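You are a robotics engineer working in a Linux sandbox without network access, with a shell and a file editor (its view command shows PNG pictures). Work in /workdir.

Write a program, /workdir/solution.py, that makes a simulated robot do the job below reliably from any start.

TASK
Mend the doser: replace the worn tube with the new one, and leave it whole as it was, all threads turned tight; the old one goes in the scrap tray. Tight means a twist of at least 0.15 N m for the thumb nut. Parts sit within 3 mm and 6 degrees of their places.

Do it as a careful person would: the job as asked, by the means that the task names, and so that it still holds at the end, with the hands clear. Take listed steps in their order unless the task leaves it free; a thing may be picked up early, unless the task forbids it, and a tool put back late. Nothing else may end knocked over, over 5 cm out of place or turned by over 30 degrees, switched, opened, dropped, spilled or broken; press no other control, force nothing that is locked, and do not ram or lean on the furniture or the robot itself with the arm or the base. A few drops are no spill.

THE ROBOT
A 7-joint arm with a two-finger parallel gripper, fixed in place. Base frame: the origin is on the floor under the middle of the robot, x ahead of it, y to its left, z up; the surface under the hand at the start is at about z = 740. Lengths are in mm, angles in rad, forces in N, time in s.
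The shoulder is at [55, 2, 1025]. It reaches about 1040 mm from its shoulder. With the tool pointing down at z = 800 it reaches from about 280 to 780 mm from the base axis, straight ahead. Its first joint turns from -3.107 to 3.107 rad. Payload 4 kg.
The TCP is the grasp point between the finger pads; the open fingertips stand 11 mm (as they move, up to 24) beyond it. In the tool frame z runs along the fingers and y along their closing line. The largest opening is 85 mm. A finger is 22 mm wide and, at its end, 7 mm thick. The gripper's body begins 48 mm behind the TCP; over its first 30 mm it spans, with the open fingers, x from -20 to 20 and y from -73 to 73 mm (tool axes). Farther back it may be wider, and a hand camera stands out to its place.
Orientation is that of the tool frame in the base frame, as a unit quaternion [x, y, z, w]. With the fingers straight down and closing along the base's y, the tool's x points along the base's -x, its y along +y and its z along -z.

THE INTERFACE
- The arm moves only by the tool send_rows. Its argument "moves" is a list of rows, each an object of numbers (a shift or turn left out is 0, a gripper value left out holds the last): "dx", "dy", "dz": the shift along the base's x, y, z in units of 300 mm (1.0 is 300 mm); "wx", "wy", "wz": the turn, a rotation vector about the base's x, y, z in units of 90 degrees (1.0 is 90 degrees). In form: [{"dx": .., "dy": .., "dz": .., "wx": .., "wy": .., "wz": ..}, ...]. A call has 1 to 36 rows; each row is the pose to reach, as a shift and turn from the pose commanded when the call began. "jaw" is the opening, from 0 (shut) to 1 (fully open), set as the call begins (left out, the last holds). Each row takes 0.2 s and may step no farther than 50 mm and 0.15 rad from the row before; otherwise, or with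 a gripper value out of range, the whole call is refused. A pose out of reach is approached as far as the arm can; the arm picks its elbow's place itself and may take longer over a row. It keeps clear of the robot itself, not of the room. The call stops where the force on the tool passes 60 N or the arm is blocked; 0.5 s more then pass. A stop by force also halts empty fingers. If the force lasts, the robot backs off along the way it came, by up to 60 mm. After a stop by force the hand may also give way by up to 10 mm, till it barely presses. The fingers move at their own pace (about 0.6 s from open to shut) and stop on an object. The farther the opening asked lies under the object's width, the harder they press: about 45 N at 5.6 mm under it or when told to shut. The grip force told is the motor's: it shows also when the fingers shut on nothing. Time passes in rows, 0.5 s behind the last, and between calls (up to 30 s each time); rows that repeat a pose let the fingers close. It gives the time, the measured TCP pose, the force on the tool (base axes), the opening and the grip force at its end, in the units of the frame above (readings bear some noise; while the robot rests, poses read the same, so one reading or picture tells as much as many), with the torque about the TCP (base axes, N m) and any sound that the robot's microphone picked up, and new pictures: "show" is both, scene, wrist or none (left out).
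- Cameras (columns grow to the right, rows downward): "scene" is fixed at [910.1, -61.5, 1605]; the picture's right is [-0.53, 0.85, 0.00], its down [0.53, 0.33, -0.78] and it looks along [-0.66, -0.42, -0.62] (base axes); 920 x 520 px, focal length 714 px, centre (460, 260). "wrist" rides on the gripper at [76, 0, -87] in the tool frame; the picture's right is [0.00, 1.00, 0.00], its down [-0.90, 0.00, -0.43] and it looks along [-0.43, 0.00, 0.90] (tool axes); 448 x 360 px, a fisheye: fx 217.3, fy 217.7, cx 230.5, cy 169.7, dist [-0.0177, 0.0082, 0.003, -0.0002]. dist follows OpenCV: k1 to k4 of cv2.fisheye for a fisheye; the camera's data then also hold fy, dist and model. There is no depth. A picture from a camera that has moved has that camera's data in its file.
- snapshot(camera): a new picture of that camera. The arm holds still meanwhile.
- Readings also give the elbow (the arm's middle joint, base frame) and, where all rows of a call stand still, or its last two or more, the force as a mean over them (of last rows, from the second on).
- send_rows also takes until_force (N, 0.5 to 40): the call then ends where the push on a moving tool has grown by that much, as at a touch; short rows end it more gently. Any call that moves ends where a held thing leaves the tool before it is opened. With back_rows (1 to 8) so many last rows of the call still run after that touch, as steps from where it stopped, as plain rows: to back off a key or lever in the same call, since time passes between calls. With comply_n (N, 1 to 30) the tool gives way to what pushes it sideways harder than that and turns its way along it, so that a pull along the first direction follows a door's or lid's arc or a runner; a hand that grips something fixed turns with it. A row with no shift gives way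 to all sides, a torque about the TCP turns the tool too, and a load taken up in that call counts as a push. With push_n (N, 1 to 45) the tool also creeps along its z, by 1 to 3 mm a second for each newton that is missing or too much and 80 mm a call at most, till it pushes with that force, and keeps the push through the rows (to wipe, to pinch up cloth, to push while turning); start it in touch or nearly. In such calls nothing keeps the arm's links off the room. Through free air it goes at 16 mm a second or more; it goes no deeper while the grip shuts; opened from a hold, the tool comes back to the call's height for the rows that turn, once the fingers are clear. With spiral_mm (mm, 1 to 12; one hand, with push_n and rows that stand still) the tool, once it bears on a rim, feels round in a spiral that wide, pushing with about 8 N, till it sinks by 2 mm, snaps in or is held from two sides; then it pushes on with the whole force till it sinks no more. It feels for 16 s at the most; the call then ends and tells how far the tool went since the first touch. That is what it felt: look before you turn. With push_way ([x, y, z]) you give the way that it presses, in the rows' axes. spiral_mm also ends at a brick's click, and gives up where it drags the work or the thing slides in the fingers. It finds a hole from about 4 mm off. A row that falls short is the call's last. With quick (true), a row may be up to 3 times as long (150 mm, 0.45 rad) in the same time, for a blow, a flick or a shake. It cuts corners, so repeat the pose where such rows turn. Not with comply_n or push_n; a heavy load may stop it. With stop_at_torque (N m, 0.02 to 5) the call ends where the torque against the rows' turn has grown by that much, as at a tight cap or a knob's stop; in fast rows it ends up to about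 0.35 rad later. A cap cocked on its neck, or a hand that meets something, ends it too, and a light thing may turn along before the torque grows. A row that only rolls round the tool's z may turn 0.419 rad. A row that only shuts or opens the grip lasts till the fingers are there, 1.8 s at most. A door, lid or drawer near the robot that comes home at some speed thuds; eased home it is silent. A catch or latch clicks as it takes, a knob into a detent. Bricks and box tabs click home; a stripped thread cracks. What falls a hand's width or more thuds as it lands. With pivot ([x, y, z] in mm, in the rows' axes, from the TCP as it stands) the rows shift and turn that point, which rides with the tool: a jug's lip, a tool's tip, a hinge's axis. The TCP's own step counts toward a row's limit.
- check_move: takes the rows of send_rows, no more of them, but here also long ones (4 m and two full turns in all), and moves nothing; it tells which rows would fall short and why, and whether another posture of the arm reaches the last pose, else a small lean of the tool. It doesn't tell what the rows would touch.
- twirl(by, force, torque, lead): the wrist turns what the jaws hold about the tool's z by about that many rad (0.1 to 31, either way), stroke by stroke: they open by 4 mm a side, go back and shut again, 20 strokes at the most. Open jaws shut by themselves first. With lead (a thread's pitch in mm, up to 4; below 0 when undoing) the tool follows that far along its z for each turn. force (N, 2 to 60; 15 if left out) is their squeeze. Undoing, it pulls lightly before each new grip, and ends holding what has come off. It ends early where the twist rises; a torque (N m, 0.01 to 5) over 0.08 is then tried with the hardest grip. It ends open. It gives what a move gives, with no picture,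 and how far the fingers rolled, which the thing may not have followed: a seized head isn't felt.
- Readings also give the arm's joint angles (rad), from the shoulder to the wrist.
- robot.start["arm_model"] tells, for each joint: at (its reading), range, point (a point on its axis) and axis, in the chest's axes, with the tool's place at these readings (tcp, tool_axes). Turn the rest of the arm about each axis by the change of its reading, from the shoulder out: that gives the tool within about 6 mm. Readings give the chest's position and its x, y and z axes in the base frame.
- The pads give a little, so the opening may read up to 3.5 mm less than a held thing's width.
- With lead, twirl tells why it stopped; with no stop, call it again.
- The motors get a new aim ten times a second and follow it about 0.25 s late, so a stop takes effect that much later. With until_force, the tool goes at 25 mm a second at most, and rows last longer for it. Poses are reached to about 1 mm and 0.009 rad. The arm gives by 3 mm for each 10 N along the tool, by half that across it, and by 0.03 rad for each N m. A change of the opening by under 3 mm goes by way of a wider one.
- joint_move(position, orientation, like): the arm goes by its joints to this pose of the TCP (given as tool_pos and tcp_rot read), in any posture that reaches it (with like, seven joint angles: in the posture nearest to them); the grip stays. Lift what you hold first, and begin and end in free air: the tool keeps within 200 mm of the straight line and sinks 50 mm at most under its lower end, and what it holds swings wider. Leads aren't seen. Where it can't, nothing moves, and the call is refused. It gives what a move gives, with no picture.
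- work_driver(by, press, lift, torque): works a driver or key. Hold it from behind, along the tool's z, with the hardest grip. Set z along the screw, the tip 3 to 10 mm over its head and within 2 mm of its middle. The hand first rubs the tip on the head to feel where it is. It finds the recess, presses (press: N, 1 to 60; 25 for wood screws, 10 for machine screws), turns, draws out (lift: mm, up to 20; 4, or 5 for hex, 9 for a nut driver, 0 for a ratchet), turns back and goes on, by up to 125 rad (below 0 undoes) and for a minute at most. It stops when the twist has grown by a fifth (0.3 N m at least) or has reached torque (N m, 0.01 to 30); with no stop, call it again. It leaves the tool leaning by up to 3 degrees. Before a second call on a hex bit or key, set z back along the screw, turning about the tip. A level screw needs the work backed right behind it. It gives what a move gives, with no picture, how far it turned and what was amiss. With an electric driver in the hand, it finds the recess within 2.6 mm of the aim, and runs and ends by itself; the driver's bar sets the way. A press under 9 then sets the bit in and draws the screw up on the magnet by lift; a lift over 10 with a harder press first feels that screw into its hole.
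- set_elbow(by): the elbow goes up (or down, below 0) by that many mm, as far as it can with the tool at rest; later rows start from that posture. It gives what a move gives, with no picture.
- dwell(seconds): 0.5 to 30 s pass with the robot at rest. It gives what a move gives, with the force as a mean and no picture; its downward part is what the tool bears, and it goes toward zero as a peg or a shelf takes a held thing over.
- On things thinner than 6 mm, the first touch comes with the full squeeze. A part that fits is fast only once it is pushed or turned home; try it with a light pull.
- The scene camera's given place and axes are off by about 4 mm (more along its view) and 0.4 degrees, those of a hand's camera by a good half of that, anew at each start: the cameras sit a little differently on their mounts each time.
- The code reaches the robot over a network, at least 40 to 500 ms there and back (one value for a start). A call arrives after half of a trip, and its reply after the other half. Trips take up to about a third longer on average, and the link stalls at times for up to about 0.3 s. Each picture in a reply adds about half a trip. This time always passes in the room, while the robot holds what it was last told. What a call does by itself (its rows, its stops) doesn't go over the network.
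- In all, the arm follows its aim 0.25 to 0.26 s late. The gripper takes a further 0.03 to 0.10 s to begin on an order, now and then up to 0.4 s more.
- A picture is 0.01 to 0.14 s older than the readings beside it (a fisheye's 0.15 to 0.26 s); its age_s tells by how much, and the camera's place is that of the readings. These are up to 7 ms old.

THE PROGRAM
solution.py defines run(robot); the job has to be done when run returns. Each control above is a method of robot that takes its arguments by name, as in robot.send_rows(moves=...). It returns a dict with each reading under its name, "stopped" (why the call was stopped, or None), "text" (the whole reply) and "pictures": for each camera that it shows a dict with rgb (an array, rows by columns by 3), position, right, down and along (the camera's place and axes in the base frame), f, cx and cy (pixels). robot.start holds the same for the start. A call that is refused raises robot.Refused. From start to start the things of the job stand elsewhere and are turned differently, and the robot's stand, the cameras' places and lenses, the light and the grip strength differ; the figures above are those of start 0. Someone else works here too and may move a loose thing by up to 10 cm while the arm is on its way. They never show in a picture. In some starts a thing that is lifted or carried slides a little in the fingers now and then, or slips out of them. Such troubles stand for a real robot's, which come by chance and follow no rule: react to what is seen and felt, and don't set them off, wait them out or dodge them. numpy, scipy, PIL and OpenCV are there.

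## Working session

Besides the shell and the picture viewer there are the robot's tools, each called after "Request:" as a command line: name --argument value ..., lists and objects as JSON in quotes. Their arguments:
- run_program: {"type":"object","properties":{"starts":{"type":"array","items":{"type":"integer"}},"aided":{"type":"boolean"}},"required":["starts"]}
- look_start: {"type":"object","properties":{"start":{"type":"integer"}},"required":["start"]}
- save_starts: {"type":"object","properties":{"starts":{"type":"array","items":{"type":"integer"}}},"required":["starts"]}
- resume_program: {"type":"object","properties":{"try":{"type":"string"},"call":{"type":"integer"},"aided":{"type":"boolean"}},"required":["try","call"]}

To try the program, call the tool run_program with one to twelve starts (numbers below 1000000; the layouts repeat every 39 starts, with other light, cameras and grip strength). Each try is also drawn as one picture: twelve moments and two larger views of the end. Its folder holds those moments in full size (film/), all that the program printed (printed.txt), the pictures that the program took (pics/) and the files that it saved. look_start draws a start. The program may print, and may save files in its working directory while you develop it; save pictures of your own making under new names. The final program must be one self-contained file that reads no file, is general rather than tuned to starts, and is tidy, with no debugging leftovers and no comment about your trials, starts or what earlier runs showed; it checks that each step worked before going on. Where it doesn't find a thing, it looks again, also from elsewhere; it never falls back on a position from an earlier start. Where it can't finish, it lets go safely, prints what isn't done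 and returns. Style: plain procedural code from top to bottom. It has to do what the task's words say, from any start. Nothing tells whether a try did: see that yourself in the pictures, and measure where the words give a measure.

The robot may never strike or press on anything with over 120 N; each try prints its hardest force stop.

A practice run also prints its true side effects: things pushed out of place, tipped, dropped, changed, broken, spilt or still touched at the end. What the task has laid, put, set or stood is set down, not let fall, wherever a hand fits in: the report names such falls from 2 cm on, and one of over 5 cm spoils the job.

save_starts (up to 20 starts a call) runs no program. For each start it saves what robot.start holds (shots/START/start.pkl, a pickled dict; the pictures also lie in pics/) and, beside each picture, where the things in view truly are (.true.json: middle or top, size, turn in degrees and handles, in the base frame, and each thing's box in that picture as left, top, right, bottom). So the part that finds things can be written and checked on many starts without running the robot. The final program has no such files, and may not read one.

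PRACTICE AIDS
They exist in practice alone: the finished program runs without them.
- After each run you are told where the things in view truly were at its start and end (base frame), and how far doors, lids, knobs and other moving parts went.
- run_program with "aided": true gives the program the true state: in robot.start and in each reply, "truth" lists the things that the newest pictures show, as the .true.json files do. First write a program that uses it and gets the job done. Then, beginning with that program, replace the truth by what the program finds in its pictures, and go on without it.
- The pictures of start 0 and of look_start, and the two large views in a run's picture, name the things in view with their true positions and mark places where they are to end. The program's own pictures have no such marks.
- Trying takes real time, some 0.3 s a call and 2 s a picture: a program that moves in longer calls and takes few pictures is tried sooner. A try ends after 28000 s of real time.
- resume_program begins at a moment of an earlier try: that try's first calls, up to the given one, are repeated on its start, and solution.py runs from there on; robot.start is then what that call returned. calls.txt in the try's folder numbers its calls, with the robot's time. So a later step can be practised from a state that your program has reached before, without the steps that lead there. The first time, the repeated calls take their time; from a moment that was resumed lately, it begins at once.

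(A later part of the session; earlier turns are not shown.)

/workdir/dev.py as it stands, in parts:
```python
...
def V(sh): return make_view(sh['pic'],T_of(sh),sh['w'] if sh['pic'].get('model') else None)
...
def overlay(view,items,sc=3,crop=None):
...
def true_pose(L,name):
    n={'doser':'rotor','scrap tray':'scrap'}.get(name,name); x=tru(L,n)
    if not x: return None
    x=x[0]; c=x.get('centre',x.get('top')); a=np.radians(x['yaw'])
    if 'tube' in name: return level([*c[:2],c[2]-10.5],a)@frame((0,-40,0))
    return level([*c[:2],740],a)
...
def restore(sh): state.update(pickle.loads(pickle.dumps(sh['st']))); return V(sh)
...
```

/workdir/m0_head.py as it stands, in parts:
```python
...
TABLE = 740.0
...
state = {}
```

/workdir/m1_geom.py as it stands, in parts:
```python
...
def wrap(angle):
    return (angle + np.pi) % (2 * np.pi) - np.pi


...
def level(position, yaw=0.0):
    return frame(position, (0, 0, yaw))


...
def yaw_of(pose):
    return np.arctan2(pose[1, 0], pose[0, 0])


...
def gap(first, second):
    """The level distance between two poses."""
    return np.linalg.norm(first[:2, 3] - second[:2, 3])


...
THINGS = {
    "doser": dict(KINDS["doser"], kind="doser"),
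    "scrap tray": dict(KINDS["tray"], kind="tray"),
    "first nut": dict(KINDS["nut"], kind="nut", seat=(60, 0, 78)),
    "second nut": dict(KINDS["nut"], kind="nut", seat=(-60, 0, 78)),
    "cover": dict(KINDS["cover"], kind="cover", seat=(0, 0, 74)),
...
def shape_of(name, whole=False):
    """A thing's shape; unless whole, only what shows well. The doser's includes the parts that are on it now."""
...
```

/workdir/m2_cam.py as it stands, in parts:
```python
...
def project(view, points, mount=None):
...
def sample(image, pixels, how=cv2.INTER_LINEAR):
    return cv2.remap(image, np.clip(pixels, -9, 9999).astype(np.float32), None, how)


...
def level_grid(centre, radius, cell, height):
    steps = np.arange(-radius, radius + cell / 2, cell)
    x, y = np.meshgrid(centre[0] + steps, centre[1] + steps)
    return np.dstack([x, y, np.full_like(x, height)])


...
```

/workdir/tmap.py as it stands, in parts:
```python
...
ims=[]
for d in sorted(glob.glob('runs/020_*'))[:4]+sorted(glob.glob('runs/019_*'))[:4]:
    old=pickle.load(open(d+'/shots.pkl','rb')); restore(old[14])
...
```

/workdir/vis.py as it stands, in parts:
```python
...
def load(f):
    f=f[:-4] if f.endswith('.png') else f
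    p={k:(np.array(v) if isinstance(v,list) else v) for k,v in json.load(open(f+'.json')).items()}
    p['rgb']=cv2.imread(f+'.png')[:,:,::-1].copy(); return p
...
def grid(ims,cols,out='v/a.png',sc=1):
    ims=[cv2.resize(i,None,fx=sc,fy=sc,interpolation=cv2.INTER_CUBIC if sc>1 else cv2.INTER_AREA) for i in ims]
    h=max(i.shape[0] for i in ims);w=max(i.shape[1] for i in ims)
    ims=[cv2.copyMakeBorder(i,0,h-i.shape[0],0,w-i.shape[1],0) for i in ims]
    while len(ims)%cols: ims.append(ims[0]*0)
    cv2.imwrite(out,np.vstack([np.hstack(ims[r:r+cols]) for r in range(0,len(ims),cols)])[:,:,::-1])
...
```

```bash
cd /workdir && cat m5_job.py
```

```text
# ---------------------------------------------------------------- handling parts


def easiest(tools):
    return min(tools, key=lambda tool: abs(wrist_turn(tool)))


def grasps(name, pose):
    """The two tool poses from which a part at this pose can go into or out of the doser."""
    across = np.pi / 2 if name == "cover" else 0
    return [pose @ downward((0, 0, THINGS[name]["hold"]), across + half) for half in (0, np.pi)]


def toppled(name):
    return name in ROUND and tilt_of(state["poses"][name]) > 0.6


def toward(pose):
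    """The bearing to which a pose's z axis leans."""
    return np.arctan2(pose[1, 2], pose[0, 2])


def round_grasp(name):
    """The grasp on a loose nut or roller, however it lies, that keeps the hand clearest of other things."""
    pose = state["poses"][name]
    # Each way to take it: the tool's yaw, the place along the part's axis and a handicap.
    ways = [(yaw, 13, 0) for yaw in bearing(pose[:3, 3]) + np.linspace(-2, 2, 21)]
    if abs(pose[2, 2]) < np.cos(0.25):
        ways = [(toward(pose) + half, 13, 0) for half in (0, np.pi)]
    if abs(pose[2, 2]) < 0.35:
        ways += [(toward(pose) + quarter, 9, 12) for quarter in (np.pi / 2, -np.pi / 2)]
    height = underside(name, pose) + (5 if toppled(name) else THINGS[name]["hold"] - fingertip(25))
    tops, points = skyline(name, 2), hand_points(THINGS[name]["opening"])
    dodges = ((0, -0.25, 0.25, -0.5, 0.5), (0, -5, 5)) if name in state["strayed"] else ((0,), (0,))
    options = []
    for (yaw, along, handicap), pitch, aside in itertools.product(ways, *dodges):
        tips = downward((*place(pose, UP * along)[:2], height + 9 * abs(pitch)), yaw)
        tool = tips @ frame((aside, 0, 0), (0, pitch, 0)) @ frame((0, 0, -fingertip(25)))
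        failures = sum(np.linalg.norm(turn_between(tool, other)) < 0.45 for other in state["blocked"])
        options.append((tool, -np.sqrt(overlap(tops, place(reachable(tool), points)).sum()) - 16 * abs(pitch)
                        - 0.6 * abs(aside) - 0.6 * wrist_turn(tool) ** 2 - 12 * failures - handicap))
    return likeliest(options)[0]


def best_grasp(name):
    """The grasp that leaves the wrist room for what follows."""
    if name in ROUND and name not in state["fitted"]:
        return round_grasp(name)
    pose = seat_of(name) if name in state["fitted"] else state["poses"][name]
    if name in NUTS:
        return downward(pose[:3, 3] + UP * THINGS[name]["hold"], bearing(pose[:3, 3]) - NUT_STROKE)
    options = grasps(name, pose)
    through = [tool for tool, later in zip(options, grasps(name, seat_of(name)))
               if max(abs(wrist_turn(tool)), abs(wrist_turn(later))) < WRIST_RANGE]
    return easiest(through or options)


def approach(name, hover):
    """Go to hover() till two looks in a row show the thing at the same place. Gives the last picture."""
    width, steady = opening(), False
    for _ in range(6):
        known = state["poses"][name]
        if not travel(hover()):
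            return None
        view = look()
        shows = see(view, name) or steady
        if not shows:
            find_again(name)
            if not state["held"]:
                set_jaw(width)
        steady = mismatch(name, known, state["poses"][name]) < 11
        if shows and steady:
            return view
    raise RuntimeError(f"the {name} can't be made out from near by")


def take_hold(name, ideal):
    """Note how a part sits in the shut fingers: they square it up, but it keeps its lean along them."""
    pads = frame((0, 0, 16))
    miss = np.linalg.inv(state["tool"] @ pads) @ ideal @ pads
    kept = frame(miss[:3, 3] * (1, 0, 1), turn_between(np.eye(4), miss) * (0, 1, 0))
    state["held"] = name
    state["grip"] = pads @ kept @ np.linalg.inv(ideal @ pads) @ state["poses"][name]


def check_grip(view, freedom=(0.4, 0.4, 4), slides=(0, 5)):
    """Measure the held part's pose in the fingers; it may have slid down. Tells whether it shows there."""
    name, known = state["held"], view["tool"] @ state["grip"]
    turns = (0, 0, 0) if name in ROUND else (0.03, 0.03, 0.06)
    pose, share = likeliest(fit([view], shape_of(name), raised(known, -slid), freedom + turns) for slid in slides)
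    trace_fit([view], name, known, pose, share)  # DEV
    if share > 0.45:
        state["grip"] = np.linalg.inv(view["tool"]) @ pose
    return share > 0.45


def let_go():
    """Open the fingers and lift them clear of the part."""
    name, state["held"] = state["held"], None
    set_jaw(THINGS[name]["opening"])
    slide(raised(state["aim"], 30), step=10)


def reach_for(name):
    """Bring the open fingers round a part. Gives the grasp aimed at, or None if something was in the way."""
    def hover():
        tool = raised(best_grasp(name), 36)
        return clear_above(name, tool) if name in state["strayed"] else tool

    fitted = name in state["fitted"]
    set_jaw(THINGS[name]["opening"])
    view = approach("doser" if fitted else name, hover)
    ideal = best_grasp(name)
    if fitted:
        pose, share = confirm([view], name, seat_of(name), (1, 1, 3 * (name in NUTS), 0, 0, 0))
        state["poses"][name] = pose if share > 0.5 and name != "cover" else seat_of(name)
        ideal = shifted(ideal, (state["poses"][name] - seat_of(name))[:3, 3])
    goal, start = reachable(ideal, slack=6), state["aim"]
    if feel(raised(goal, 23), step=4):
        feel(goal, step=2)
    if state["tool"][2, 3] < goal[2, 3] + 3.5 + 1.5 * min(len(state["blocked"]), 3):
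        return ideal
    state["blocked"].append(ideal)
    slide(raised(state["aim"], start[2, 3] - state["aim"][2, 3]), step=10)
    return None


def twirl(**options):
    return note(state["robot"].twirl(force=30, **options))["stopped"]


def pick(name):
    """Take a part from the doser or from where it lies. Tells whether it is held."""
    ideal = reach_for(name)
    if ideal is None:
        return False
    set_jaw(0)
    take_hold(name, ideal)
    alone = opening() < THINGS[name]["width"] + 1.8
    if holds() and alone and name in NUTS and name in state["fitted"]:
        for _ in range(5):
            if twirl(by=-31, lead=-PITCH):
                break
    if not holds() or not alone:
        let_go()
        state["blocked"].append(ideal)
        if name in state["fitted"] and not is_seated(look(), name, 2.5 + THREAD * (name in NUTS)):
            state["fitted"].remove(name)
            find_again(name)
        return False
    if not toppled(name):
        check_grip(look(), (2, 2, 0.3), slides=(0,))
    return lift(name)


def lift(name):
    """Draw the gripped part straight up, unless it is caught. Tells whether it came along."""
    start = state["aim"]
    if not slide(raised(start, THINGS[name]["depth"] + 4), step=4, until_force=12) and holds():
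        slide(start, step=2)
        let_go()
        if gap(state["poses"][name], seat_of(name)) < 4:
            state["fitted"].add(name)
        return False
    state["fitted"].discard(name)
    state["strayed"].discard(name)
    state["blocked"] = []
    return not lost()


def lost():
    """Tells whether the held part has left the fingers; if so, it is looked for."""
    if holds():
        return False
    name, state["held"] = state["held"], None
    state["poses"][name] = state["tool"] @ state["grip"]
    find_again(name)
    return True


def touch_down(pose, height=CARRY):
    """Carry the held part at a height and lower it to a pose, by feel. Tells whether it stands there."""
    name = state["held"]
    goal = reachable(pose @ np.linalg.inv(state["grip"]), slack=5)
    if travel(raised(goal, height - lowest(goal)), height):
        if not toppled(name):
            check_grip(look())
        goal = raised(goal, underside(name, pose) - lowest(goal))
        if feel(raised(goal, 12), step=5):
            feel(raised(goal, -6), step=1)
    if lost():
        return False
    if state["tool"][2, 3] > goal[2, 3] + 11:
        state["taken"].append(footprint(name, pose))
        return False
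    state["poses"][name] = pose
    return True


def set_down(pose):
    """Put the held part down at a pose. Tells whether it was seen there afterwards."""
    name = state["held"]
    if not touch_down(pose):
        return False
    let_go()
    return see(look(), name)


def park(name):
    """Put the held part on a free place, turned so that it can go straight into the doser from there."""
    spots = free_spots(name)
    if not spots:
        raise RuntimeError(f"there is no room to put the {name} down")
    tool = level(spots[0]) @ np.linalg.inv(state["grip"])
    sideways = THINGS[name]["kind"] == "tube" or tool[2, 2] > -np.cos(0.1)
    pose = level(spots[0], bearing(spots[0]) + np.copysign(1.5 * sideways, wrist_turn(state["tool"])) - untilted(tool)[0])
    return set_down(shifted(pose, spots[0] - on_table(footprint(name, pose)[0])))


def leaning(point, yaw, lean):
    """The tool with its pads at a point, leant about the fingers' closing line."""
    return downward(point, yaw) @ frame(turn=(0, lean, 0)) @ frame(-PADS)


def turning_place(name):
    """A free place, and a direction across the arm in which the hand has room to lean both ways."""
    tops, points = skyline(name, 16), hand_points(THINGS[name]["opening"])
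    options = []
    for rank, spot in enumerate(free_spots(name)[:2400:12]):
        for way in bearing(spot) + np.copysign((1.2, 1.55, 1.9), wrist_turn(state["tool"])):
            tools = [leaning(spot + UP * 14, way, lean) for lean in np.linspace(*LEANS, 4)]
            depth = sum(overlap(tops, place(tool, points)).sum() for tool in tools)
            options.append(((spot, way), -depth - 0.01 * rank - 100 * max(max(map(overreach, tools)) + 15, 0)))
    if not options:
        raise RuntimeError(f"there is no room to turn the {name} over")
    return likeliest(options)[0]


def stand_up(name):
    """Turn a toppled part upright on a free place, by quarter turns. The fingers stay round it lest it roll."""
    spot, way = turning_place(name)
    tilts = [np.pi - 0.01, THINGS[name]["lying"]][int(tilt_of(state["poses"][name]) < 2.3):]
    carried = downward(spot, way - 0.3 * (way - bearing(spot))) @ state["grip"]
    poses = [stood(name, spot, tilts[0], way + half) @ frame(turn=UP * spin)
             for half in (0, np.pi) for spin in np.radians(np.arange(0, 360, 5))]
    pose = min(poses, key=lambda pose: np.linalg.norm(turn_between(pose, carried)))
    if not touch_down(pose):
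        return
    sense = np.sign(np.cos(toward(pose) - way))
    for tilt in tilts:
        state["poses"][name] = stood(name, spot, tilt, toward(pose))
        pads = spot + UP * (16.5 if name in ROLLERS and tilt > 2.3 else 13) + state["poses"][name][:3, 2] * (3, 3, 0)
        before, after = (leaning(pads, way, np.mean(LEANS) + share * sense * min(tilt, np.pi / 2))
                         for share in (-0.5, 0.5))
        state["held"] = None
        set_jaw(34)
        slide(before, step=3)
        set_jaw(0)
        take_hold(name, before)
        turned_up = after @ state["grip"]
        if not touch_down(shifted(turned_up, spot - (*place(turned_up, UP * 10)[:2], underside(name, turned_up))),
                          TABLE + 15):
            return
    let_go()
    state["poses"][name] = level(spot)


def scrap_pose():
    """The pose inside the scrap tray at which the held tube is easiest to reach."""
    def effort(option):
        tool = inside(*option) @ np.linalg.inv(state["grip"])
        turn = abs(wrist_turn(tool))
        return (max(overreach(tool), -10) + 0.3 * np.hypot(*option[:2]) + 12 * (option[2] % 2)
                + 3 * turn + 300 * max(turn - WRIST_RANGE, 0))

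    def inside(x, y, quarters):
        return state["poses"]["scrap tray"] @ level((x, y, 4), quarters * np.pi / 2) @ frame((0, -40, 0))

    return inside(*min(((x, y, quarters) for quarters in range(4) for y in (-18, 0, 18)
                        for x in ((0,) if quarters % 2 else (-10, 0, 10))), key=effort))


def scrap(name):
    view = approach("scrap tray", lambda: raised(scrap_pose() @ np.linalg.inv(state["grip"]), CARRY - TABLE))
    return not lost() and view is not None and set_down(scrap_pose())


def seated_tool(name):
    """The tool's pose when the held part sits in its place."""
    seat, ungrip = seat_of(name), np.linalg.inv(state["grip"])
    if name in ROUND:
        yaw = bearing(seat[:3, 3]) + NUT_STROKE if name in NUTS else yaw_of(easiest(grasps(name, seat)))
        seat = turned(seat, UP * (yaw - yaw_of(seat @ ungrip)))
    return seat @ ungrip


def ease_home(name, home):
    """Lower the held part to a height. Where it catches just short of that, shift it along the row of studs."""
    along, eases = state["poses"]["doser"][:3, 0], list(THINGS[name].get("eases", ()))
    # A roller's foot bears on the tube, so it has to go towards the shaft.
    way = -np.sign(THINGS[name]["seat"][0])
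    for force in (3, 4, 5, 5):
        if holds() and state["tool"][2, 3] > home + 1.2:
            if eases and state["tool"][2, 3] < home + 10:
                way = way or np.copysign(1, along @ state["reading"]["contact_force"])
                slide(shifted(state["aim"], along * way * eases.pop(0) + UP * 2))
            lower(home - 3, step=1, force=force)


def insert(name):
    """Lower the held part into its place, feeling round for the way in. Tells whether it got there."""
    depth = THINGS[name]["depth"]
    for attempt in range(12):
        if attempt % 3 == 0:
            view = approach("doser", lambda: raised(seated_tool(name), depth + 14))
            if view is None or not holds() or not check_grip(view):
                return False
        goal = reachable(seated_tool(name), slack=4)
        home = goal[2, 3] + (THREAD if name in NUTS else 0)
        slide(shifted(goal, heading(2.4 * attempt) * 0.65 * np.sqrt(attempt) + UP * (depth + 4)), step=8)
        ease_home(name, home)
        log("INSERT", name, attempt, round(state["tool"][2, 3] - home, 1))  # DEV
        if not holds() or state["tool"][2, 3] < home + (2 if name in ROUND else 3):
            return holds()
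        slide(raised(state["aim"], goal[2, 3] + depth + 4 - state["aim"][2, 3]), step=5)
    return False


def tighten():
    """Run the held nut down its thread. Tells whether it then withstands a slow test twist."""
    for _ in range(5):
        if twirl(by=31, lead=PITCH, torque=TIGHT):
            set_jaw(0)
            axis = state["aim"][:3, 2]
            gave = follow([turned(state["aim"], axis * 0.006 * k) for k in range(1, 37)], stop_at_torque=0.8 * TIGHT)
            log("TWIST", state["reading"]["torque"])  # DEV
            if not gave:
                return True
    return False


def is_seated(view, name, play=2.5):
    """Whether a picture shows a part in its place on the doser."""
    seat = seat_of(name)
    pose, share = confirm([view], name, seat, (1, 1, 3, 0, 0, 0 if name in ROUND else 0.03))
    return share > 0.58 and np.linalg.norm((pose - seat)[:3, 3]) < play


def awkward(name):
    """Whether a part is held so that it had better be set down and taken anew."""
    tool = seated_tool(name)
    lean = np.pi - tilt_of(tool)
    if name in ROUND:
        return lean > 0.07 or np.linalg.norm(state["grip"][:2, 3]) > 3
    if abs(wrist_turn(tool)) > WRIST_RANGE + 0.1 or overreach(tool) > 10 and lean > 0.03:
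        return True
    return lean > 0.2 and len(free_spots(name, least=0)) > 0


def install(name):
    """Put the held part in its place on the doser. Tells whether it sits there."""
    if name in state["doubted"]:
        state["doubted"].remove(name)
        if park(name):
            find_again(name)
        return False
    if awkward(name) or not insert(name):
        if not lost():
            park(name)
        return False
    tight = name not in NUTS or tighten()
    let_go()
    state["fitted"].add(name)
    if not tight:
        state["doubted"].add(name)
    view = look()
    return tight and see(view, "doser") and is_seated(view, name)


def move(name, put):
    """Take a part and put it away, as often as it takes."""
    for _ in range(10):
        if state["held"] or pick(name):
            if toppled(name):
                stand_up(name)
            elif put(name):
                return
    raise RuntimeError(f"the {name} would not go where it belongs")


# ---------------------------------------------------------------- the job


def get_ready(robot):
    model = robot.start["arm_model"]
    base, shoulder, _, elbow, _, wrist, _ = np.array(model["point"])
    state.update(robot=robot, shoulder=np.array([*base[:2], shoulder[2]]) + robot.start["chest position"],
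                 span=np.linalg.norm(elbow - shoulder) + np.linalg.norm(wrist - elbow),
                 hand=np.linalg.norm(model["tcp"] - wrist), mount=np.zeros(6), pictures=0, poses={}, taken=[],
                 blocked=[], strayed=set(), doubted=set(), held=None, fitted={*ROUND, "cover", "worn tube"})
    note(robot.start)


def look_round():
    raise_elbow()
    first = look("scene")
    map_table(calibrate(), [first, look("scene")])
    for name in ("new tube", "scrap tray"):
        state["poses"][name] = search_table(name)


def withdraw():
    """Put down whatever is still held, and take the hand clear."""
    try:
        for _ in range(3):
            if state["held"] and holds():
                park(state["held"])
    except (RuntimeError, state["robot"].Refused) as trouble:
        print(f"While putting down: {trouble}.")
    if state["held"] and holds():
        lower(TABLE, step=3)
        let_go()
    slide(reachable(raised(state["aim"], max(0, LOOKOUT - state["aim"][2, 3]))))


STEPS = [("first nut", park), ("second nut", park), ("cover", park), ("first roller", park), ("second roller", park),
         ("worn tube", scrap), ("new tube", install), ("first roller", install), ("second roller", install),
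         ("cover", install), ("first nut", install), ("second nut", install)]


def run(robot):
    get_ready(robot)
    left = list(STEPS)
    try:
        look_round()
        while left:
            move(*left[0])
            left.pop(0)
    except (RuntimeError, robot.Refused) as trouble:
        print(f"Stopped: {trouble}.")
        print("Not done:", ", ".join(f"{put.__name__} the {name}" for name, put in left) + ".")
    withdraw()
```

```bash
cd /workdir && cat x_dev.py drop.py dev.py ed.py sm.sh lq.sh fin.py
```

```text
# ================= development only
import pickle, traceback, time, os
np.set_printoptions(suppress=True, linewidth=200)
_LOG = open('log.txt', 'w')
_D = dict(n=0, shots=[], truth=None, t=0)
RESUME = None
def log(*a): print(*a, file=_LOG, flush=True)
_TN = {'doser': 'rotor', 'scrap tray': 'scrap', 'cover': 'pump cover'}
def _true(name, pose):
    n = 'thumb nut' if name in NUTS else 'roller' if name in ROLLERS else _TN.get(name, name)
    L = [x for x in _D['truth'] or [] if x['name'] == n]
    if not L: return ''
    mid = place(pose, {'nut': (0, 0, 9), 'roller': (0, 0, 9.5), 'cover': (0, 0, 12), 'tube': (0, 40, 10.5), 'doser': (0, 0, 60), 'tray': (0, 0, 4)}[THINGS[name]['kind']])
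    x = min(L, key=lambda x: np.linalg.norm(x.get('centre', x.get('top')) - mid))
    return 'err %s yaw %.1f tilt %s' % ((mid - x.get('centre', x.get('top'))).round(1), 0 if name in ROUND else np.degrees(wrap(yaw_of(pose) - np.radians(x['yaw']))), x.get('tilt'))
def trace_fit(views, name, guess, pose, share):
    if (share > 0.5 or not _D.get('searching')) and not _D.get('quiet'):
        log('     fit', name, '%.2f' % share, pose[:3, 3].round(1), 'd', (pose - guess)[:3, 3].round(1), np.degrees(turn_between(guess, pose) @ guess[:3, :3]).round(1), '' if has_colour(views[0], name, pose) else 'COLOUR %s' % tone_at(views[0], place(pose, THINGS[name]['spots'])).round(2), _true(name, pose))
class _Proxy:
    def __init__(s, r): s.r = r; s.start = r.start; s.Refused = r.Refused
    def __getattr__(s, k):
        def call(**kw):
            if time.time() - _D.setdefault('t0', time.time()) > _D.get('limit', 2400): raise TimeoutError('dev limit')
            r = getattr(s.r, k)(**kw); _D['n'] += 1
            who = '/'.join(f.name for f in traceback.extract_stack()[:-1] if f.filename == __file__ and f.name not in ('run', 'move', 'follow', 'slide', '_run', 'w', '<lambda>', 'call', '<module>'))
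            if k == 'snapshot':
                _D['truth'] = r.get('truth')
                _D['shots'].append(dict(n=_D['n'], who=who, pic=r['pictures'][kw['camera']], truth=r.get('truth'), w=opening(), p=state['tool'][:3, 3], R=state['tool'][:3, :3], st=pickle.loads(pickle.dumps({k: state.get(k) for k in ('mount', 'poses', 'fitted', 'held', 'grip')}))))
                log(_D['n'], who, kw['camera'])
            elif 'tool_pos' in r:
                stop = (r['stopped'] or '').replace("the force on the tool changed by as much as was asked; the commanded pose now lies on the row's line, as far along as the tool got", 'force')
                extra = [l for l in r['text'].split('\n') if l.split(':')[0] not in ('t', 'tool_pos', 'tcp_rot', 'contact_force', 'torque', 'gripper_width', 'grasp_force', 'joint angles', 'elbow', 'chest position', 'chest axes', 'mean force') and not l.startswith(('joints allow', 'stopped'))]
                log(_D['n'], who, 't%.0f' % r['t'], r['tool_pos'], 'F', np.round(r['contact_force']).astype(int), 'w', r['gripper_width'], 'q3 %.1f q7 %.1f' % (r['joint angles'][2], r['joint angles'][6]), stop, extra or '')
            return r
        return call
_search, _move, _run, _fa = search, move, run, find_again
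def find_again(name):
    for c in ('wrist', 'scene'):
        look(c); log('   TRUTH', [(x['name'], x['centre'], x['yaw'], x['tilt']) for x in _D['truth'] or [] if name.split()[-1] in x['name']])
    return _fa(name)
def search(*a, **k):
    _D['searching'] = True
    try: return _search(*a, **k)
    finally: _D['searching'] = False
_bs = best_stance
def best_stance(views, name, point):
    _D['quiet'] = True; pose, share = _bs(views, name, point); _D['quiet'] = False
    log('   STANCE %.2f' % share, pose[:3, 3].round(), 'tilt %.0f' % np.degrees(tilt_of(pose)), _true(name, pose)); return pose, share
_ff = find_flat
def find_flat(*a):
    _D['quiet'] = True
    try: return _ff(*a)
    finally: _D['quiet'] = False
def move(name, put):
    index = STEPS.index((name, put)) if (name, put) in STEPS else -1
    log('== STEP', index, name, put.__name__, 'after call', _D['n'])
    pickle.dump((index, {k: v for k, v in state.items() if k not in ('robot', 'reading')}), open('state_%d.pkl' % _D['n'], 'wb'))
    return _move(name, put)
def run(robot):
    t0 = time.time()
    try:
        if RESUME:
            get_ready(_Proxy(robot)); index, saved = pickle.load(open('/workdir/%s/state_%d.pkl' % RESUME, 'rb'))
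            state.update(saved); _D['n'] = RESUME[1]
            old = [s for s in pickle.load(open('/workdir/%s/shots.pkl' % RESUME[0], 'rb')) if s['n'] <= RESUME[1]]
            T = lambda s: frame(s['p'], Rotation.from_matrix(s['R']).as_rotvec())
            if 'tool in camera' not in state:
                for s in old:
                    if s['pic'].get('model'):
                        state['pictures'] += 1; m = np.linalg.inv(given_pose(s['pic'])) @ T(s)
                        state['tool in camera'] = between(state.get('tool in camera', m), m, 1 / state['pictures'])
            cal = [s for s in old if 'calibrate' in s['who'] and s['pic'].get('model')][-6:]
            if cal: map_table([make_view(s['pic'], T(s), s['w']) for s in cal], [make_view(s['pic']) for s in old if s['who'] == 'look_round/look'])
            globals().get('experiment', lambda i: [move(*s) for s in STEPS[i:]])(index)
        else: _run(_Proxy(robot))
    except Exception:
        log(traceback.format_exc()); print(traceback.format_exc()[-300:])
    finally:
        pickle.dump(_D['shots'], open('shots.pkl', 'wb')); log('real', round(time.time() - t0))
# dev only: let the part go by opening the jaw at a random moment of a carry
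_rng=np.random.default_rng(int(os.getcwd().split('start')[-1])+1000*int(os.getcwd().split('/')[-1][:3]))
_follow,_move2=follow,move
P_DROP=dict(nut=0.3,roller=0.35,cover=0.3,tube=0.1); _D['limit']=3600
def follow(poses,**o):
    who=[f.name for f in traceback.extract_stack()]
    if _D.get('drop') and state['held'] and 'travel' in who and len(poses)>3:
        _D['drop']=False; k=len(poses) if _rng.random()<0.25 else _rng.integers(1,len(poses)); name=state['held']
        if not _follow(poses[:k],**o): return False
        at=state['aim']; tilt=_rng.uniform(0,0.6) if name in ROUND and lowest(at)>CARRY-5 and overreach(at)<-40 else 0
        if tilt: slide(turned(raised(at,15),at[:3,1]*tilt*_rng.choice([-1,1])))
        set_jaw(opening()+9); set_jaw(0); slide(at)
        log('DROP',name,at[:3,3].round(),'in doser frame',place(np.linalg.inv(state['poses']['doser']),at[:3,3]).round()); return False
    return _follow(poses,**o)
def move(name,put):
    _D['drop']=_rng.random()<P_DROP[THINGS[name]['kind']]
    try: _move2(name,put)
    except RuntimeError as e:
        log('Error',e); raise
from vis import *
import os
for f in sorted(glob.glob('m[0-9]_*.py')): exec(compile(open(f).read(),f,'exec'))
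def T_of(sh):
    T=np.eye(4);T[:3,:3]=sh['R'];T[:3,3]=sh['p'];return T
def V(sh): return make_view(sh['pic'],T_of(sh),sh['w'] if sh['pic'].get('model') else None)
def tru(L,n): return [x for x in L if x['name']==n]
def overlay(view,items,sc=3,crop=None):
    im=cv2.resize((255*(view['colour']/255)**0.7).astype(np.uint8),None,fx=sc,fy=sc,interpolation=cv2.INTER_CUBIC)
    m=cv2.resize(view['clear'],None,fx=sc,fy=sc,interpolation=cv2.INTER_NEAREST)
    cv2.drawContours(im,cv2.findContours(m,cv2.RETR_LIST,cv2.CHAIN_APPROX_NONE)[0],-1,(0,120,255),1)
    allp=[]
    for shape,pose in items:
        P=visible_edges(shape,place(np.linalg.inv(pose),camera_pose(view)[:3,3]))[0]
        uv=(project(view,place(pose,P))+0.5)*sc-0.5; allp.append(uv)
        for u in uv: cv2.circle(im,tuple(np.round(u*8).astype(int)),6,(0,255,0),-1,cv2.LINE_AA,3)
    if crop:
        p=np.vstack(allp); c=((p.min(0)+p.max(0))/2); im=cv2.getRectSubPix(im,crop,(float(int(c[0])),float(int(c[1]))))
    return im
np.set_printoptions(suppress=True,linewidth=200)
def true_pose(L,name):
    n={'doser':'rotor','scrap tray':'scrap'}.get(name,name); x=tru(L,n)
    if not x: return None
    x=x[0]; c=x.get('centre',x.get('top')); a=np.radians(x['yaw'])
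    if 'tube' in name: return level([*c[:2],c[2]-10.5],a)@frame((0,-40,0))
    return level([*c[:2],740],a)
SPOT={'doser':[[(x,y,50) for x in(-65,65) for y in(-65,-35,45)],[(x,y,74) for x,y in ring(44,end=np.pi)]],'new tube':[[(x,0,22) for x in range(-40,41,8)],[(x,y+58,6) for x,y in ring(35.4,end=np.pi)]],'scrap tray':[[(x,y,10) for x,y in ring(40)]]}
def log(*a,**k): pass
def trace_fit(*a): pass
ALL={'first nut','second nut','cover','first roller','second roller','worn tube'}
state.update(mount=np.zeros(6),blocked=[],strayed=set(),fitted=set(ALL),poses={},taken=[],shoulder=np.array([60,0,1024.7]),span=735.,hand=309.5,held=None)
def S(run): return {s['n']:s for s in pickle.load(open(glob.glob('runs/'+run)[0]+'/shots.pkl','rb'))}
def restore(sh): state.update(pickle.loads(pickle.dumps(sh['st']))); return V(sh)
def gam(v): return (255*(v['colour']/255)**0.7).astype(np.uint8)
def _true(*a): return ''
def sub(f,*pairs):
    s=open(f).read()
    for a,b in zip(pairs[::2],pairs[1::2]):
        assert s.count(a)==1,(f,a,s.count(a)); s=s.replace(a,b)
    open(f,'w').write(s)
def put(f,text):
    """replace top-level functions by name"""
    import re
    s=open(f).read()
    for fn in re.split(r'\n\n\n(?=def )',text.strip('\n')):
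        name=re.match(r'def (\w+)',fn).group(1)
        m=re.search(r'^def %s\(.*?(?=\n\n\n|\n*\Z)'%name,s,re.S|re.M)
        if m: s=s[:m.start()]+fn+s[m.end():]; at=m.start()+len(fn)
        else: s=s[:at]+'\n\n\n'+fn+s[at:]; at+=3+len(fn)
    open(f,'w').write(s)
#!/bin/bash
# summary of the logs of a batch: ./sm.sh 015
for d in runs/$1_*; do echo "#### $d $(tail -1 $d/log.txt)"; 
awk '/^== STEP/{st=$3} /INSERT/{printf "I%s:%s/%s ",st,$(NF-1),$NF} /TWIST/{printf "T%s ",$NF} /pick\/set_jaw/{n[st]++; if(n[st]>1) printf "\n  REPICK step %s call %s\n",st,$1} /TRUTH|Error|sound|heard/{printf "\n  [%s] %s\n",st,substr($0,1,230)} /stopped/&&!/: force|tighten/{printf "\n  [%s] %s\n",st,substr($0,1,260)} END{print ""}' $d/log.txt | grep -v '^$'; done
#!/bin/bash
./lg.sh $1 $2 $3 ${4:-150} | grep -vE ' aim|survey|look wrist|look scene|side_views|reach_for/set_jaw' | awk '/ fit /{c++; if(c>1) next} !/ fit /{c=0} {print}' | sed -e 's/pick\/reach_for\///' -e 's/stopped in row [0-9]*: /!/'
import sys,glob,pickle,numpy as np
for d in sorted(glob.glob('runs/%s_*'%sys.argv[1])):
    S=pickle.load(open(d+'/shots.pkl','rb')); last={}; out=[]
    for s in S:
        for x in s['truth'] or []:
            if x['name'] in('doser leaflet','pump barrel','pump spring','blue spares tray','scrap tray','doser'):
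                c=np.array([*x['centre'],x['yaw']])
                if x['name'] not in last: last[x['name']]=c
                if np.abs((c-last[x['name']]+180)%360-180).max()>2: out.append('%s moved %s by call %d %s'%(x['name'],c-last[x['name']],s['n'],s['who'])); last[x['name']]=c
    T=[s for s in S if s['truth'] and any(x['name']=='doser' for x in s['truth'])][-1]['truth']; D=[x for x in T if x['name']=='doser'][0]; a=np.radians(D['yaw']); R=np.array([[np.cos(a),np.sin(a)],[-np.sin(a),np.cos(a)]])
    print(d[5:],' '.join('%s(%d,%d,%d t%d%s)'%(x['name'].split()[-1],*np.round(R@(np.array(x['centre'])-D['centre'])[:2]-(0,9)),x['centre'][2],x['tilt'],' y%d'%((x['yaw']-D['yaw']+180)%360-180) if x['name'] in('rotor','pump cover','new tube') else '') for x in T if x['name'] in('rotor','roller','pump cover','new tube','thumb nut')))
    for o in out: print('    ',o)
```

```bash
cd /workdir && cat ep.py tf.py; ls runs | tail -30; ls runs/021_start321 | head; ls runs/021_start321/pics | head -20; head -c 3000 runs/021_start321/printed.txt
```

```text
from dev import *
import re
TN={'nut':'thumb nut','roller':'roller','cover':'pump cover'}
def episodes(pat):
    """find_again episodes: (run, name, state, shots, true part)"""
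    for d in sorted(glob.glob('runs/'+pat)):
        sh=pickle.load(open(d+'/shots.pkl','rb')); steps=[(int(m[2]),m[1]) for m in re.findall(r'== STEP (\d+) (.*) \w+ after call (\d+)',open(d+'/log.txt').read())]
        i=0; seen=[]
        while i<len(sh):
            if 'find_again' not in sh[i]['who']: i+=1; continue
            j=i+2
            while j<len(sh) and 'find_again/find_again' in sh[j]['who']: j+=1
            E=sh[i:j]; i=j; n0,name=[s for s in steps if s[0]<E[0]['n']][-1]
            st=pickle.load(open(d+'/state_%d.pkl'%n0,'rb'))[1]; st.update(E[0]['st']); state.update(st)
            kind=THINGS[name]['kind']; T={tuple(x['centre']):x for s in E for x in s['truth'] if x['name']==TN.get(kind,name)}
            others=[seat_of(o) if o in st['fitted'] else st['poses'][o] for o in ROUND if o!=name and THINGS[o]['kind']==kind]
            T=[x for c,x in T.items() if all(np.linalg.norm(c-place(o,(0,0,9)))>8 for o in others)]
            x=min(T,key=lambda x:np.linalg.norm(x['centre'][:2]-st['poses'][name][:2,3])) if T else None
            key=(kind,x and (*x['centre'],x['tilt']))
            if key in seen: continue
            seen.append(key); yield d[-3:],name,pickle.loads(pickle.dumps(st)),E,x
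if __name__=='__main__':
    import sys
    pickle.dump(list(episodes(sys.argv[1])),open('ep.pkl','wb'))
from dev import *
import time,sys
def log(*a): print(a[0],end=' ')
EP=pickle.load(open(sys.argv[1],'rb'))
for i,(run,name,st,E,x) in enumerate(EP):
    if (name=='cover' or 'tube' in name) and i%int(sys.argv[2])==int(sys.argv[3]):
        state.update(st); views=[V(s) for s in E[2:5]]; t0=time.time()
        p=find_flat(views,name,on_table(state['poses'][name][:3,3]))
        mid=(0,0,12) if name=='cover' else (0,40,10.5)
        print(i,name,x and x['tilt'],'%.0fs'%(time.time()-t0),p is not None and 'e%s t%.0f y%s'%(x and round(np.linalg.norm(place(p,mid)-x['centre'])),np.degrees(tilt_of(p)),x and round(np.degrees(wrap(yaw_of(p)-np.radians(x['yaw']))))),end=' | ',flush=True)
018_start237
018_start240
018_start241
018_start242
018_start244
018_start247
019_start305
019_start306
019_start309
019_start310
019_start316
019_start317
019_start334
019_start335
020_start300
020_start301
020_start302
020_start304
020_start307
020_start308
020_start312
020_start313
021_start303
021_start311
021_start314
021_start315
021_start318
021_start319
021_start320
021_start321
calls.txt
film
film.png
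log.txt
pics
printed.txt
shots.pkl
solution.py
state_117.pkl
state_135.pkl
000_scene.json
000_scene.png
000_wrist.json
000_wrist.png
004_scene.json
004_scene.png
005_scene.json
005_scene.png
009_wrist.json
009_wrist.png
012_wrist.json
012_wrist.png
014_wrist.json
014_wrist.png
017_wrist.json
017_wrist.png
019_wrist.json
019_wrist.png
022_wrist.json
022_wrist.png
Stopped: the worn tube would not go where it belongs.
Not done: scrap the worn tube, install the new tube, install the first roller, install the second roller, install the cover, install the first nut, install the second nut.
```

```bash
cd /workdir && cat vis.py; cat > t15.py <<'E'
from dev import *
ims=[]
for d in sorted(glob.glob('runs/02[01]_*')+glob.glob('runs/019_*'))[::2]:
    sh=pickle.load(open(d+'/shots.pkl','rb'))
    s=[s for s in sh if s['who'].startswith('scrap/approach/look')]
    if not s: continue
    s=s[0]; v=restore(s); tp=true_pose(s['truth'],'scrap tray')
    im=overlay(v,[(shape_of('scrap tray'),tp)] if tp is not None else [],sc=1); cv2.putText(im,d[-3:],(5,20),0,0.6,(255,255,0),2); ims.append(im)
print(len(ims)); grid(ims,4)
E
python3 t15.py
```

```text
import numpy as np, cv2, json
def load(f):
    f=f[:-4] if f.endswith('.png') else f
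    p={k:(np.array(v) if isinstance(v,list) else v) for k,v in json.load(open(f+'.json')).items()}
    p['rgb']=cv2.imread(f+'.png')[:,:,::-1].copy(); return p
def proj(p,X):
    v=(X-p['position'])@np.array([p['right'],p['down'],p['along']]).T
    if p.get('model')=='fisheye':
        r=np.hypot(v[...,0],v[...,1])+1e-9; t=np.arctan2(r,v[...,2]); k=p['dist']
        s=t*(1+k[0]*t**2+k[1]*t**4+k[2]*t**6+k[3]*t**8)/r
    else: s=1/v[...,2]
    return np.stack([p['cx']+p['f']*s*v[...,0],p['cy']+p.get('fy',p['f'])*s*v[...,1]],-1)
def ortho(p,c,a,z,xr,yr,s=4,grid=10):
    xs=np.arange(xr[0],xr[1],1/s); ys=np.arange(yr[1],yr[0],-1/s)
    X,Y=np.meshgrid(xs,ys)
    W=np.stack([c[0]+X*np.cos(a)-Y*np.sin(a),c[1]+X*np.sin(a)+Y*np.cos(a),X*0+z],-1)
    uv=proj(p,W).astype(np.float32)
    im=cv2.remap(p['rgb'][:,:,::-1].copy(),uv[...,0],uv[...,1],cv2.INTER_CUBIC)
    im=(255*(im/255.)**0.6).astype(np.uint8)
    if grid:
        for x in range(int(np.ceil(xr[0]/grid))*grid,xr[1],grid):
            for y in range(int(np.ceil(yr[0]/grid))*grid,yr[1],grid):
                cv2.circle(im,(int((x-xr[0])*s),int((yr[1]-y)*s)),1,(0,255,0) if x%50 or y%50 else (0,0,255),-1)
    return im
import pickle,glob
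def data(pat='runs/012_*'):
    return {int(d.split('start')[-1]):pickle.load(open(d+'/shots.pkl','rb')) for d in sorted(glob.glob(pat))}
def grid(ims,cols,out='v/a.png',sc=1):
    ims=[cv2.resize(i,None,fx=sc,fy=sc,interpolation=cv2.INTER_CUBIC if sc>1 else cv2.INTER_AREA) for i in ims]
    h=max(i.shape[0] for i in ims);w=max(i.shape[1] for i in ims)
    ims=[cv2.copyMakeBorder(i,0,h-i.shape[0],0,w-i.shape[1],0) for i in ims]
    while len(ims)%cols: ims.append(ims[0]*0)
    cv2.imwrite(out,np.vstack([np.hstack(ims[r:r+cols]) for r in range(0,len(ims),cols)])[:,:,::-1])
def lab(im,t):
    im=np.ascontiguousarray(im); cv2.putText(im,str(t),(5,15),0,0.5,(255,255,0),1); return im
11
```

View /workdir/v/a.png

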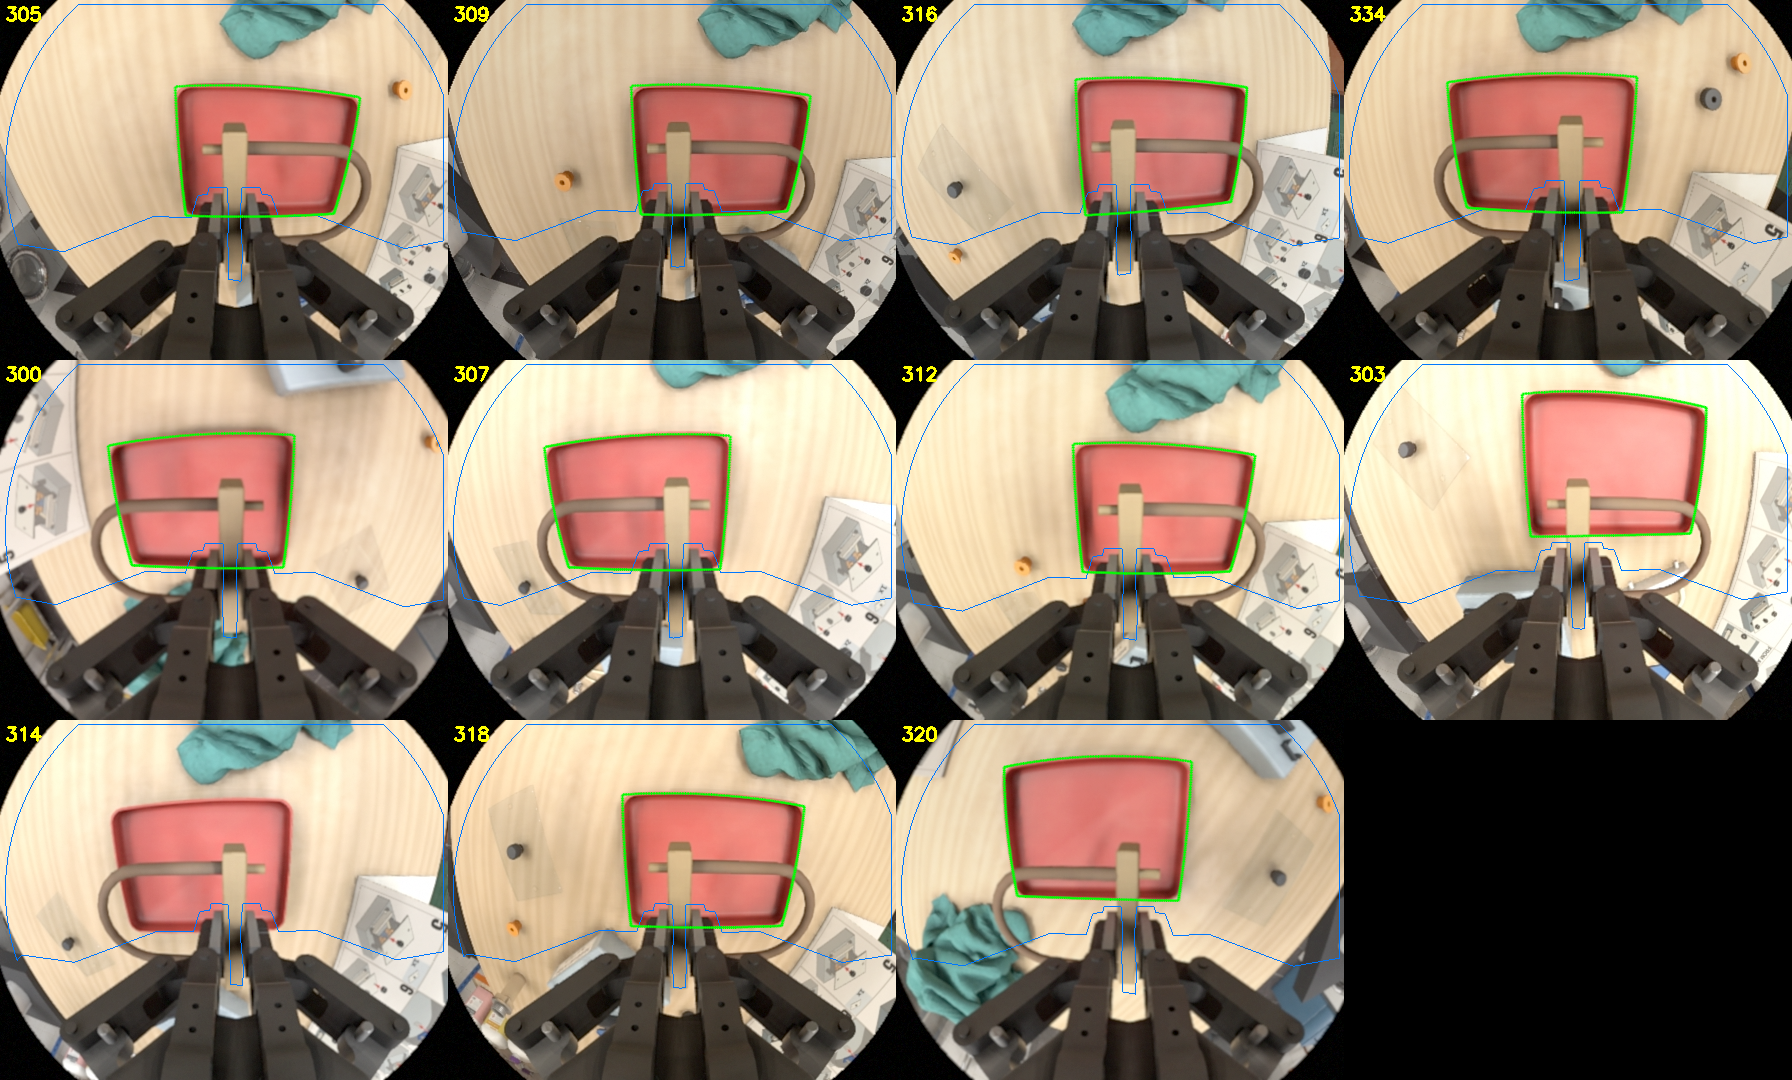

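```bash
cd /workdir && cat > t16.py <<'E'
from dev import *
import collections,time
def colour_mask(view, name):
    low, high = THINGS[name]["colour"]
    return np.all((view["tone"] > low) & (view["tone"] < high), axis=2).astype(np.uint8)
def tray_in(view, centre, radius):
    mask = colour_mask(view, "scrap tray")
    grids = [level_grid(centre, radius, 2, TABLE + height) for height in (2, 24)]
    patch = np.minimum(*(sample(mask, project(view, grid), cv2.INTER_NEAREST) for grid in grids))
    patch = cv2.morphologyEx(cv2.morphologyEx(patch, cv2.MORPH_OPEN, np.ones((4, 4))), cv2.MORPH_CLOSE, np.ones((21, 21)))
    out=[]
    for outline in cv2.findContours(patch, cv2.RETR_EXTERNAL, cv2.CHAIN_APPROX_SIMPLE)[0]:
        middle, size, angle = cv2.minAreaRect(outline * 2)
        out.append((level((*(grids[0][0, 0, :2] + middle), TABLE), np.radians(angle + 90 * (size[0] > size[1]))),np.sort(size)-(150,190)))
    return min(out,key=lambda o:np.abs(o[1]).max(),default=(None,None))
THINGS['scrap tray']['colour']=((0.25,-0.5,-2.5),(2.5,0.1,0.0))
R=collections.defaultdict(list)
for d in sorted(glob.glob('runs/02[01]_*')+glob.glob('runs/01[569]_*')):
    sh=pickle.load(open(d+'/shots.pkl','rb'))
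    tp=[p for s in sh if (p:=true_pose(s['truth'] or [],'scrap tray')) is not None][0]
    mount=sh[-1]['st']['mount']
    for s in sh:
        w=s['who']
        key='near' if w.startswith('scrap/approach/look') else 'scene' if w=='look_round/look' else 'high' if w=='look_round/calibrate/survey/look' else None
        if not key: continue
        restore(s); state['mount']=mount; v=V(s)
        p,sz=tray_in(v,tp[:3,3],300)
        if p is None: R[key].append((d[5:],s['n'],99,99,99,99)); continue
        R[key].append((d[5:],s['n'],*sz.round(),round(gap(p,tp),1),round(np.degrees(wrap(2*(yaw_of(p)-yaw_of(tp))))/2,1)))
pickle.dump(R,open('res0.pkl','wb'))
for k,L in R.items():
    A=np.array([l[2:] for l in L]); ok=np.abs(A[:,:2]).max(1)<10
    print(k,len(L),'ok',ok.sum(),'size pct',np.percentile(A[ok,:2],[0,5,50,95,100],axis=0).T.round(),'err',np.percentile(A[ok,2],[50,95,100]),'yaw',np.abs(A[ok,3]).max())
    if k=='near': print([l for l,o in zip(L,ok) if not o])
runs={l[0] for l in R['high']}
print('none:',[r for r in runs if not any(l[0]==r and max(abs(l[2]),abs(l[3]))<10 for l in R['high']+R['scene'])])
print('none high:',[r for r in runs if not any(l[0]==r and max(abs(l[2]),abs(l[3]))<10 for l in R['high'])])
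E
time python3 t16.py
```

```text
scene 80 ok 70 size pct [[-5. -4. -1.  4.  5.]
 [-5. -3.  0.  4.  4.]] err [ 7.4  16.32 19.9 ] yaw 1.7
high 120 ok 84 size pct [[-7. -3.  0.  4.  6.]
 [-2. -2.  1.  3.  5.]] err [4.    7.295 9.6  ] yaw 2.0
near 54 ok 52 size pct [[ 0. -0.  1.  2.  3.]
 [-1.  0.  1.  3.  3.]] err [2.6   3.845 3.9  ] yaw 1.2
[('021_start315', 274, np.float64(21.0), np.float64(1.0), np.float64(11.1), np.float64(-0.0)), ('021_start321', 145, np.float64(5.0), np.float64(-20.0), np.float64(10.7), np.float64(0.9))]
none: []
none high: []
real	0m24.306s
user	0m21.971s
sys	0m1.802s
```

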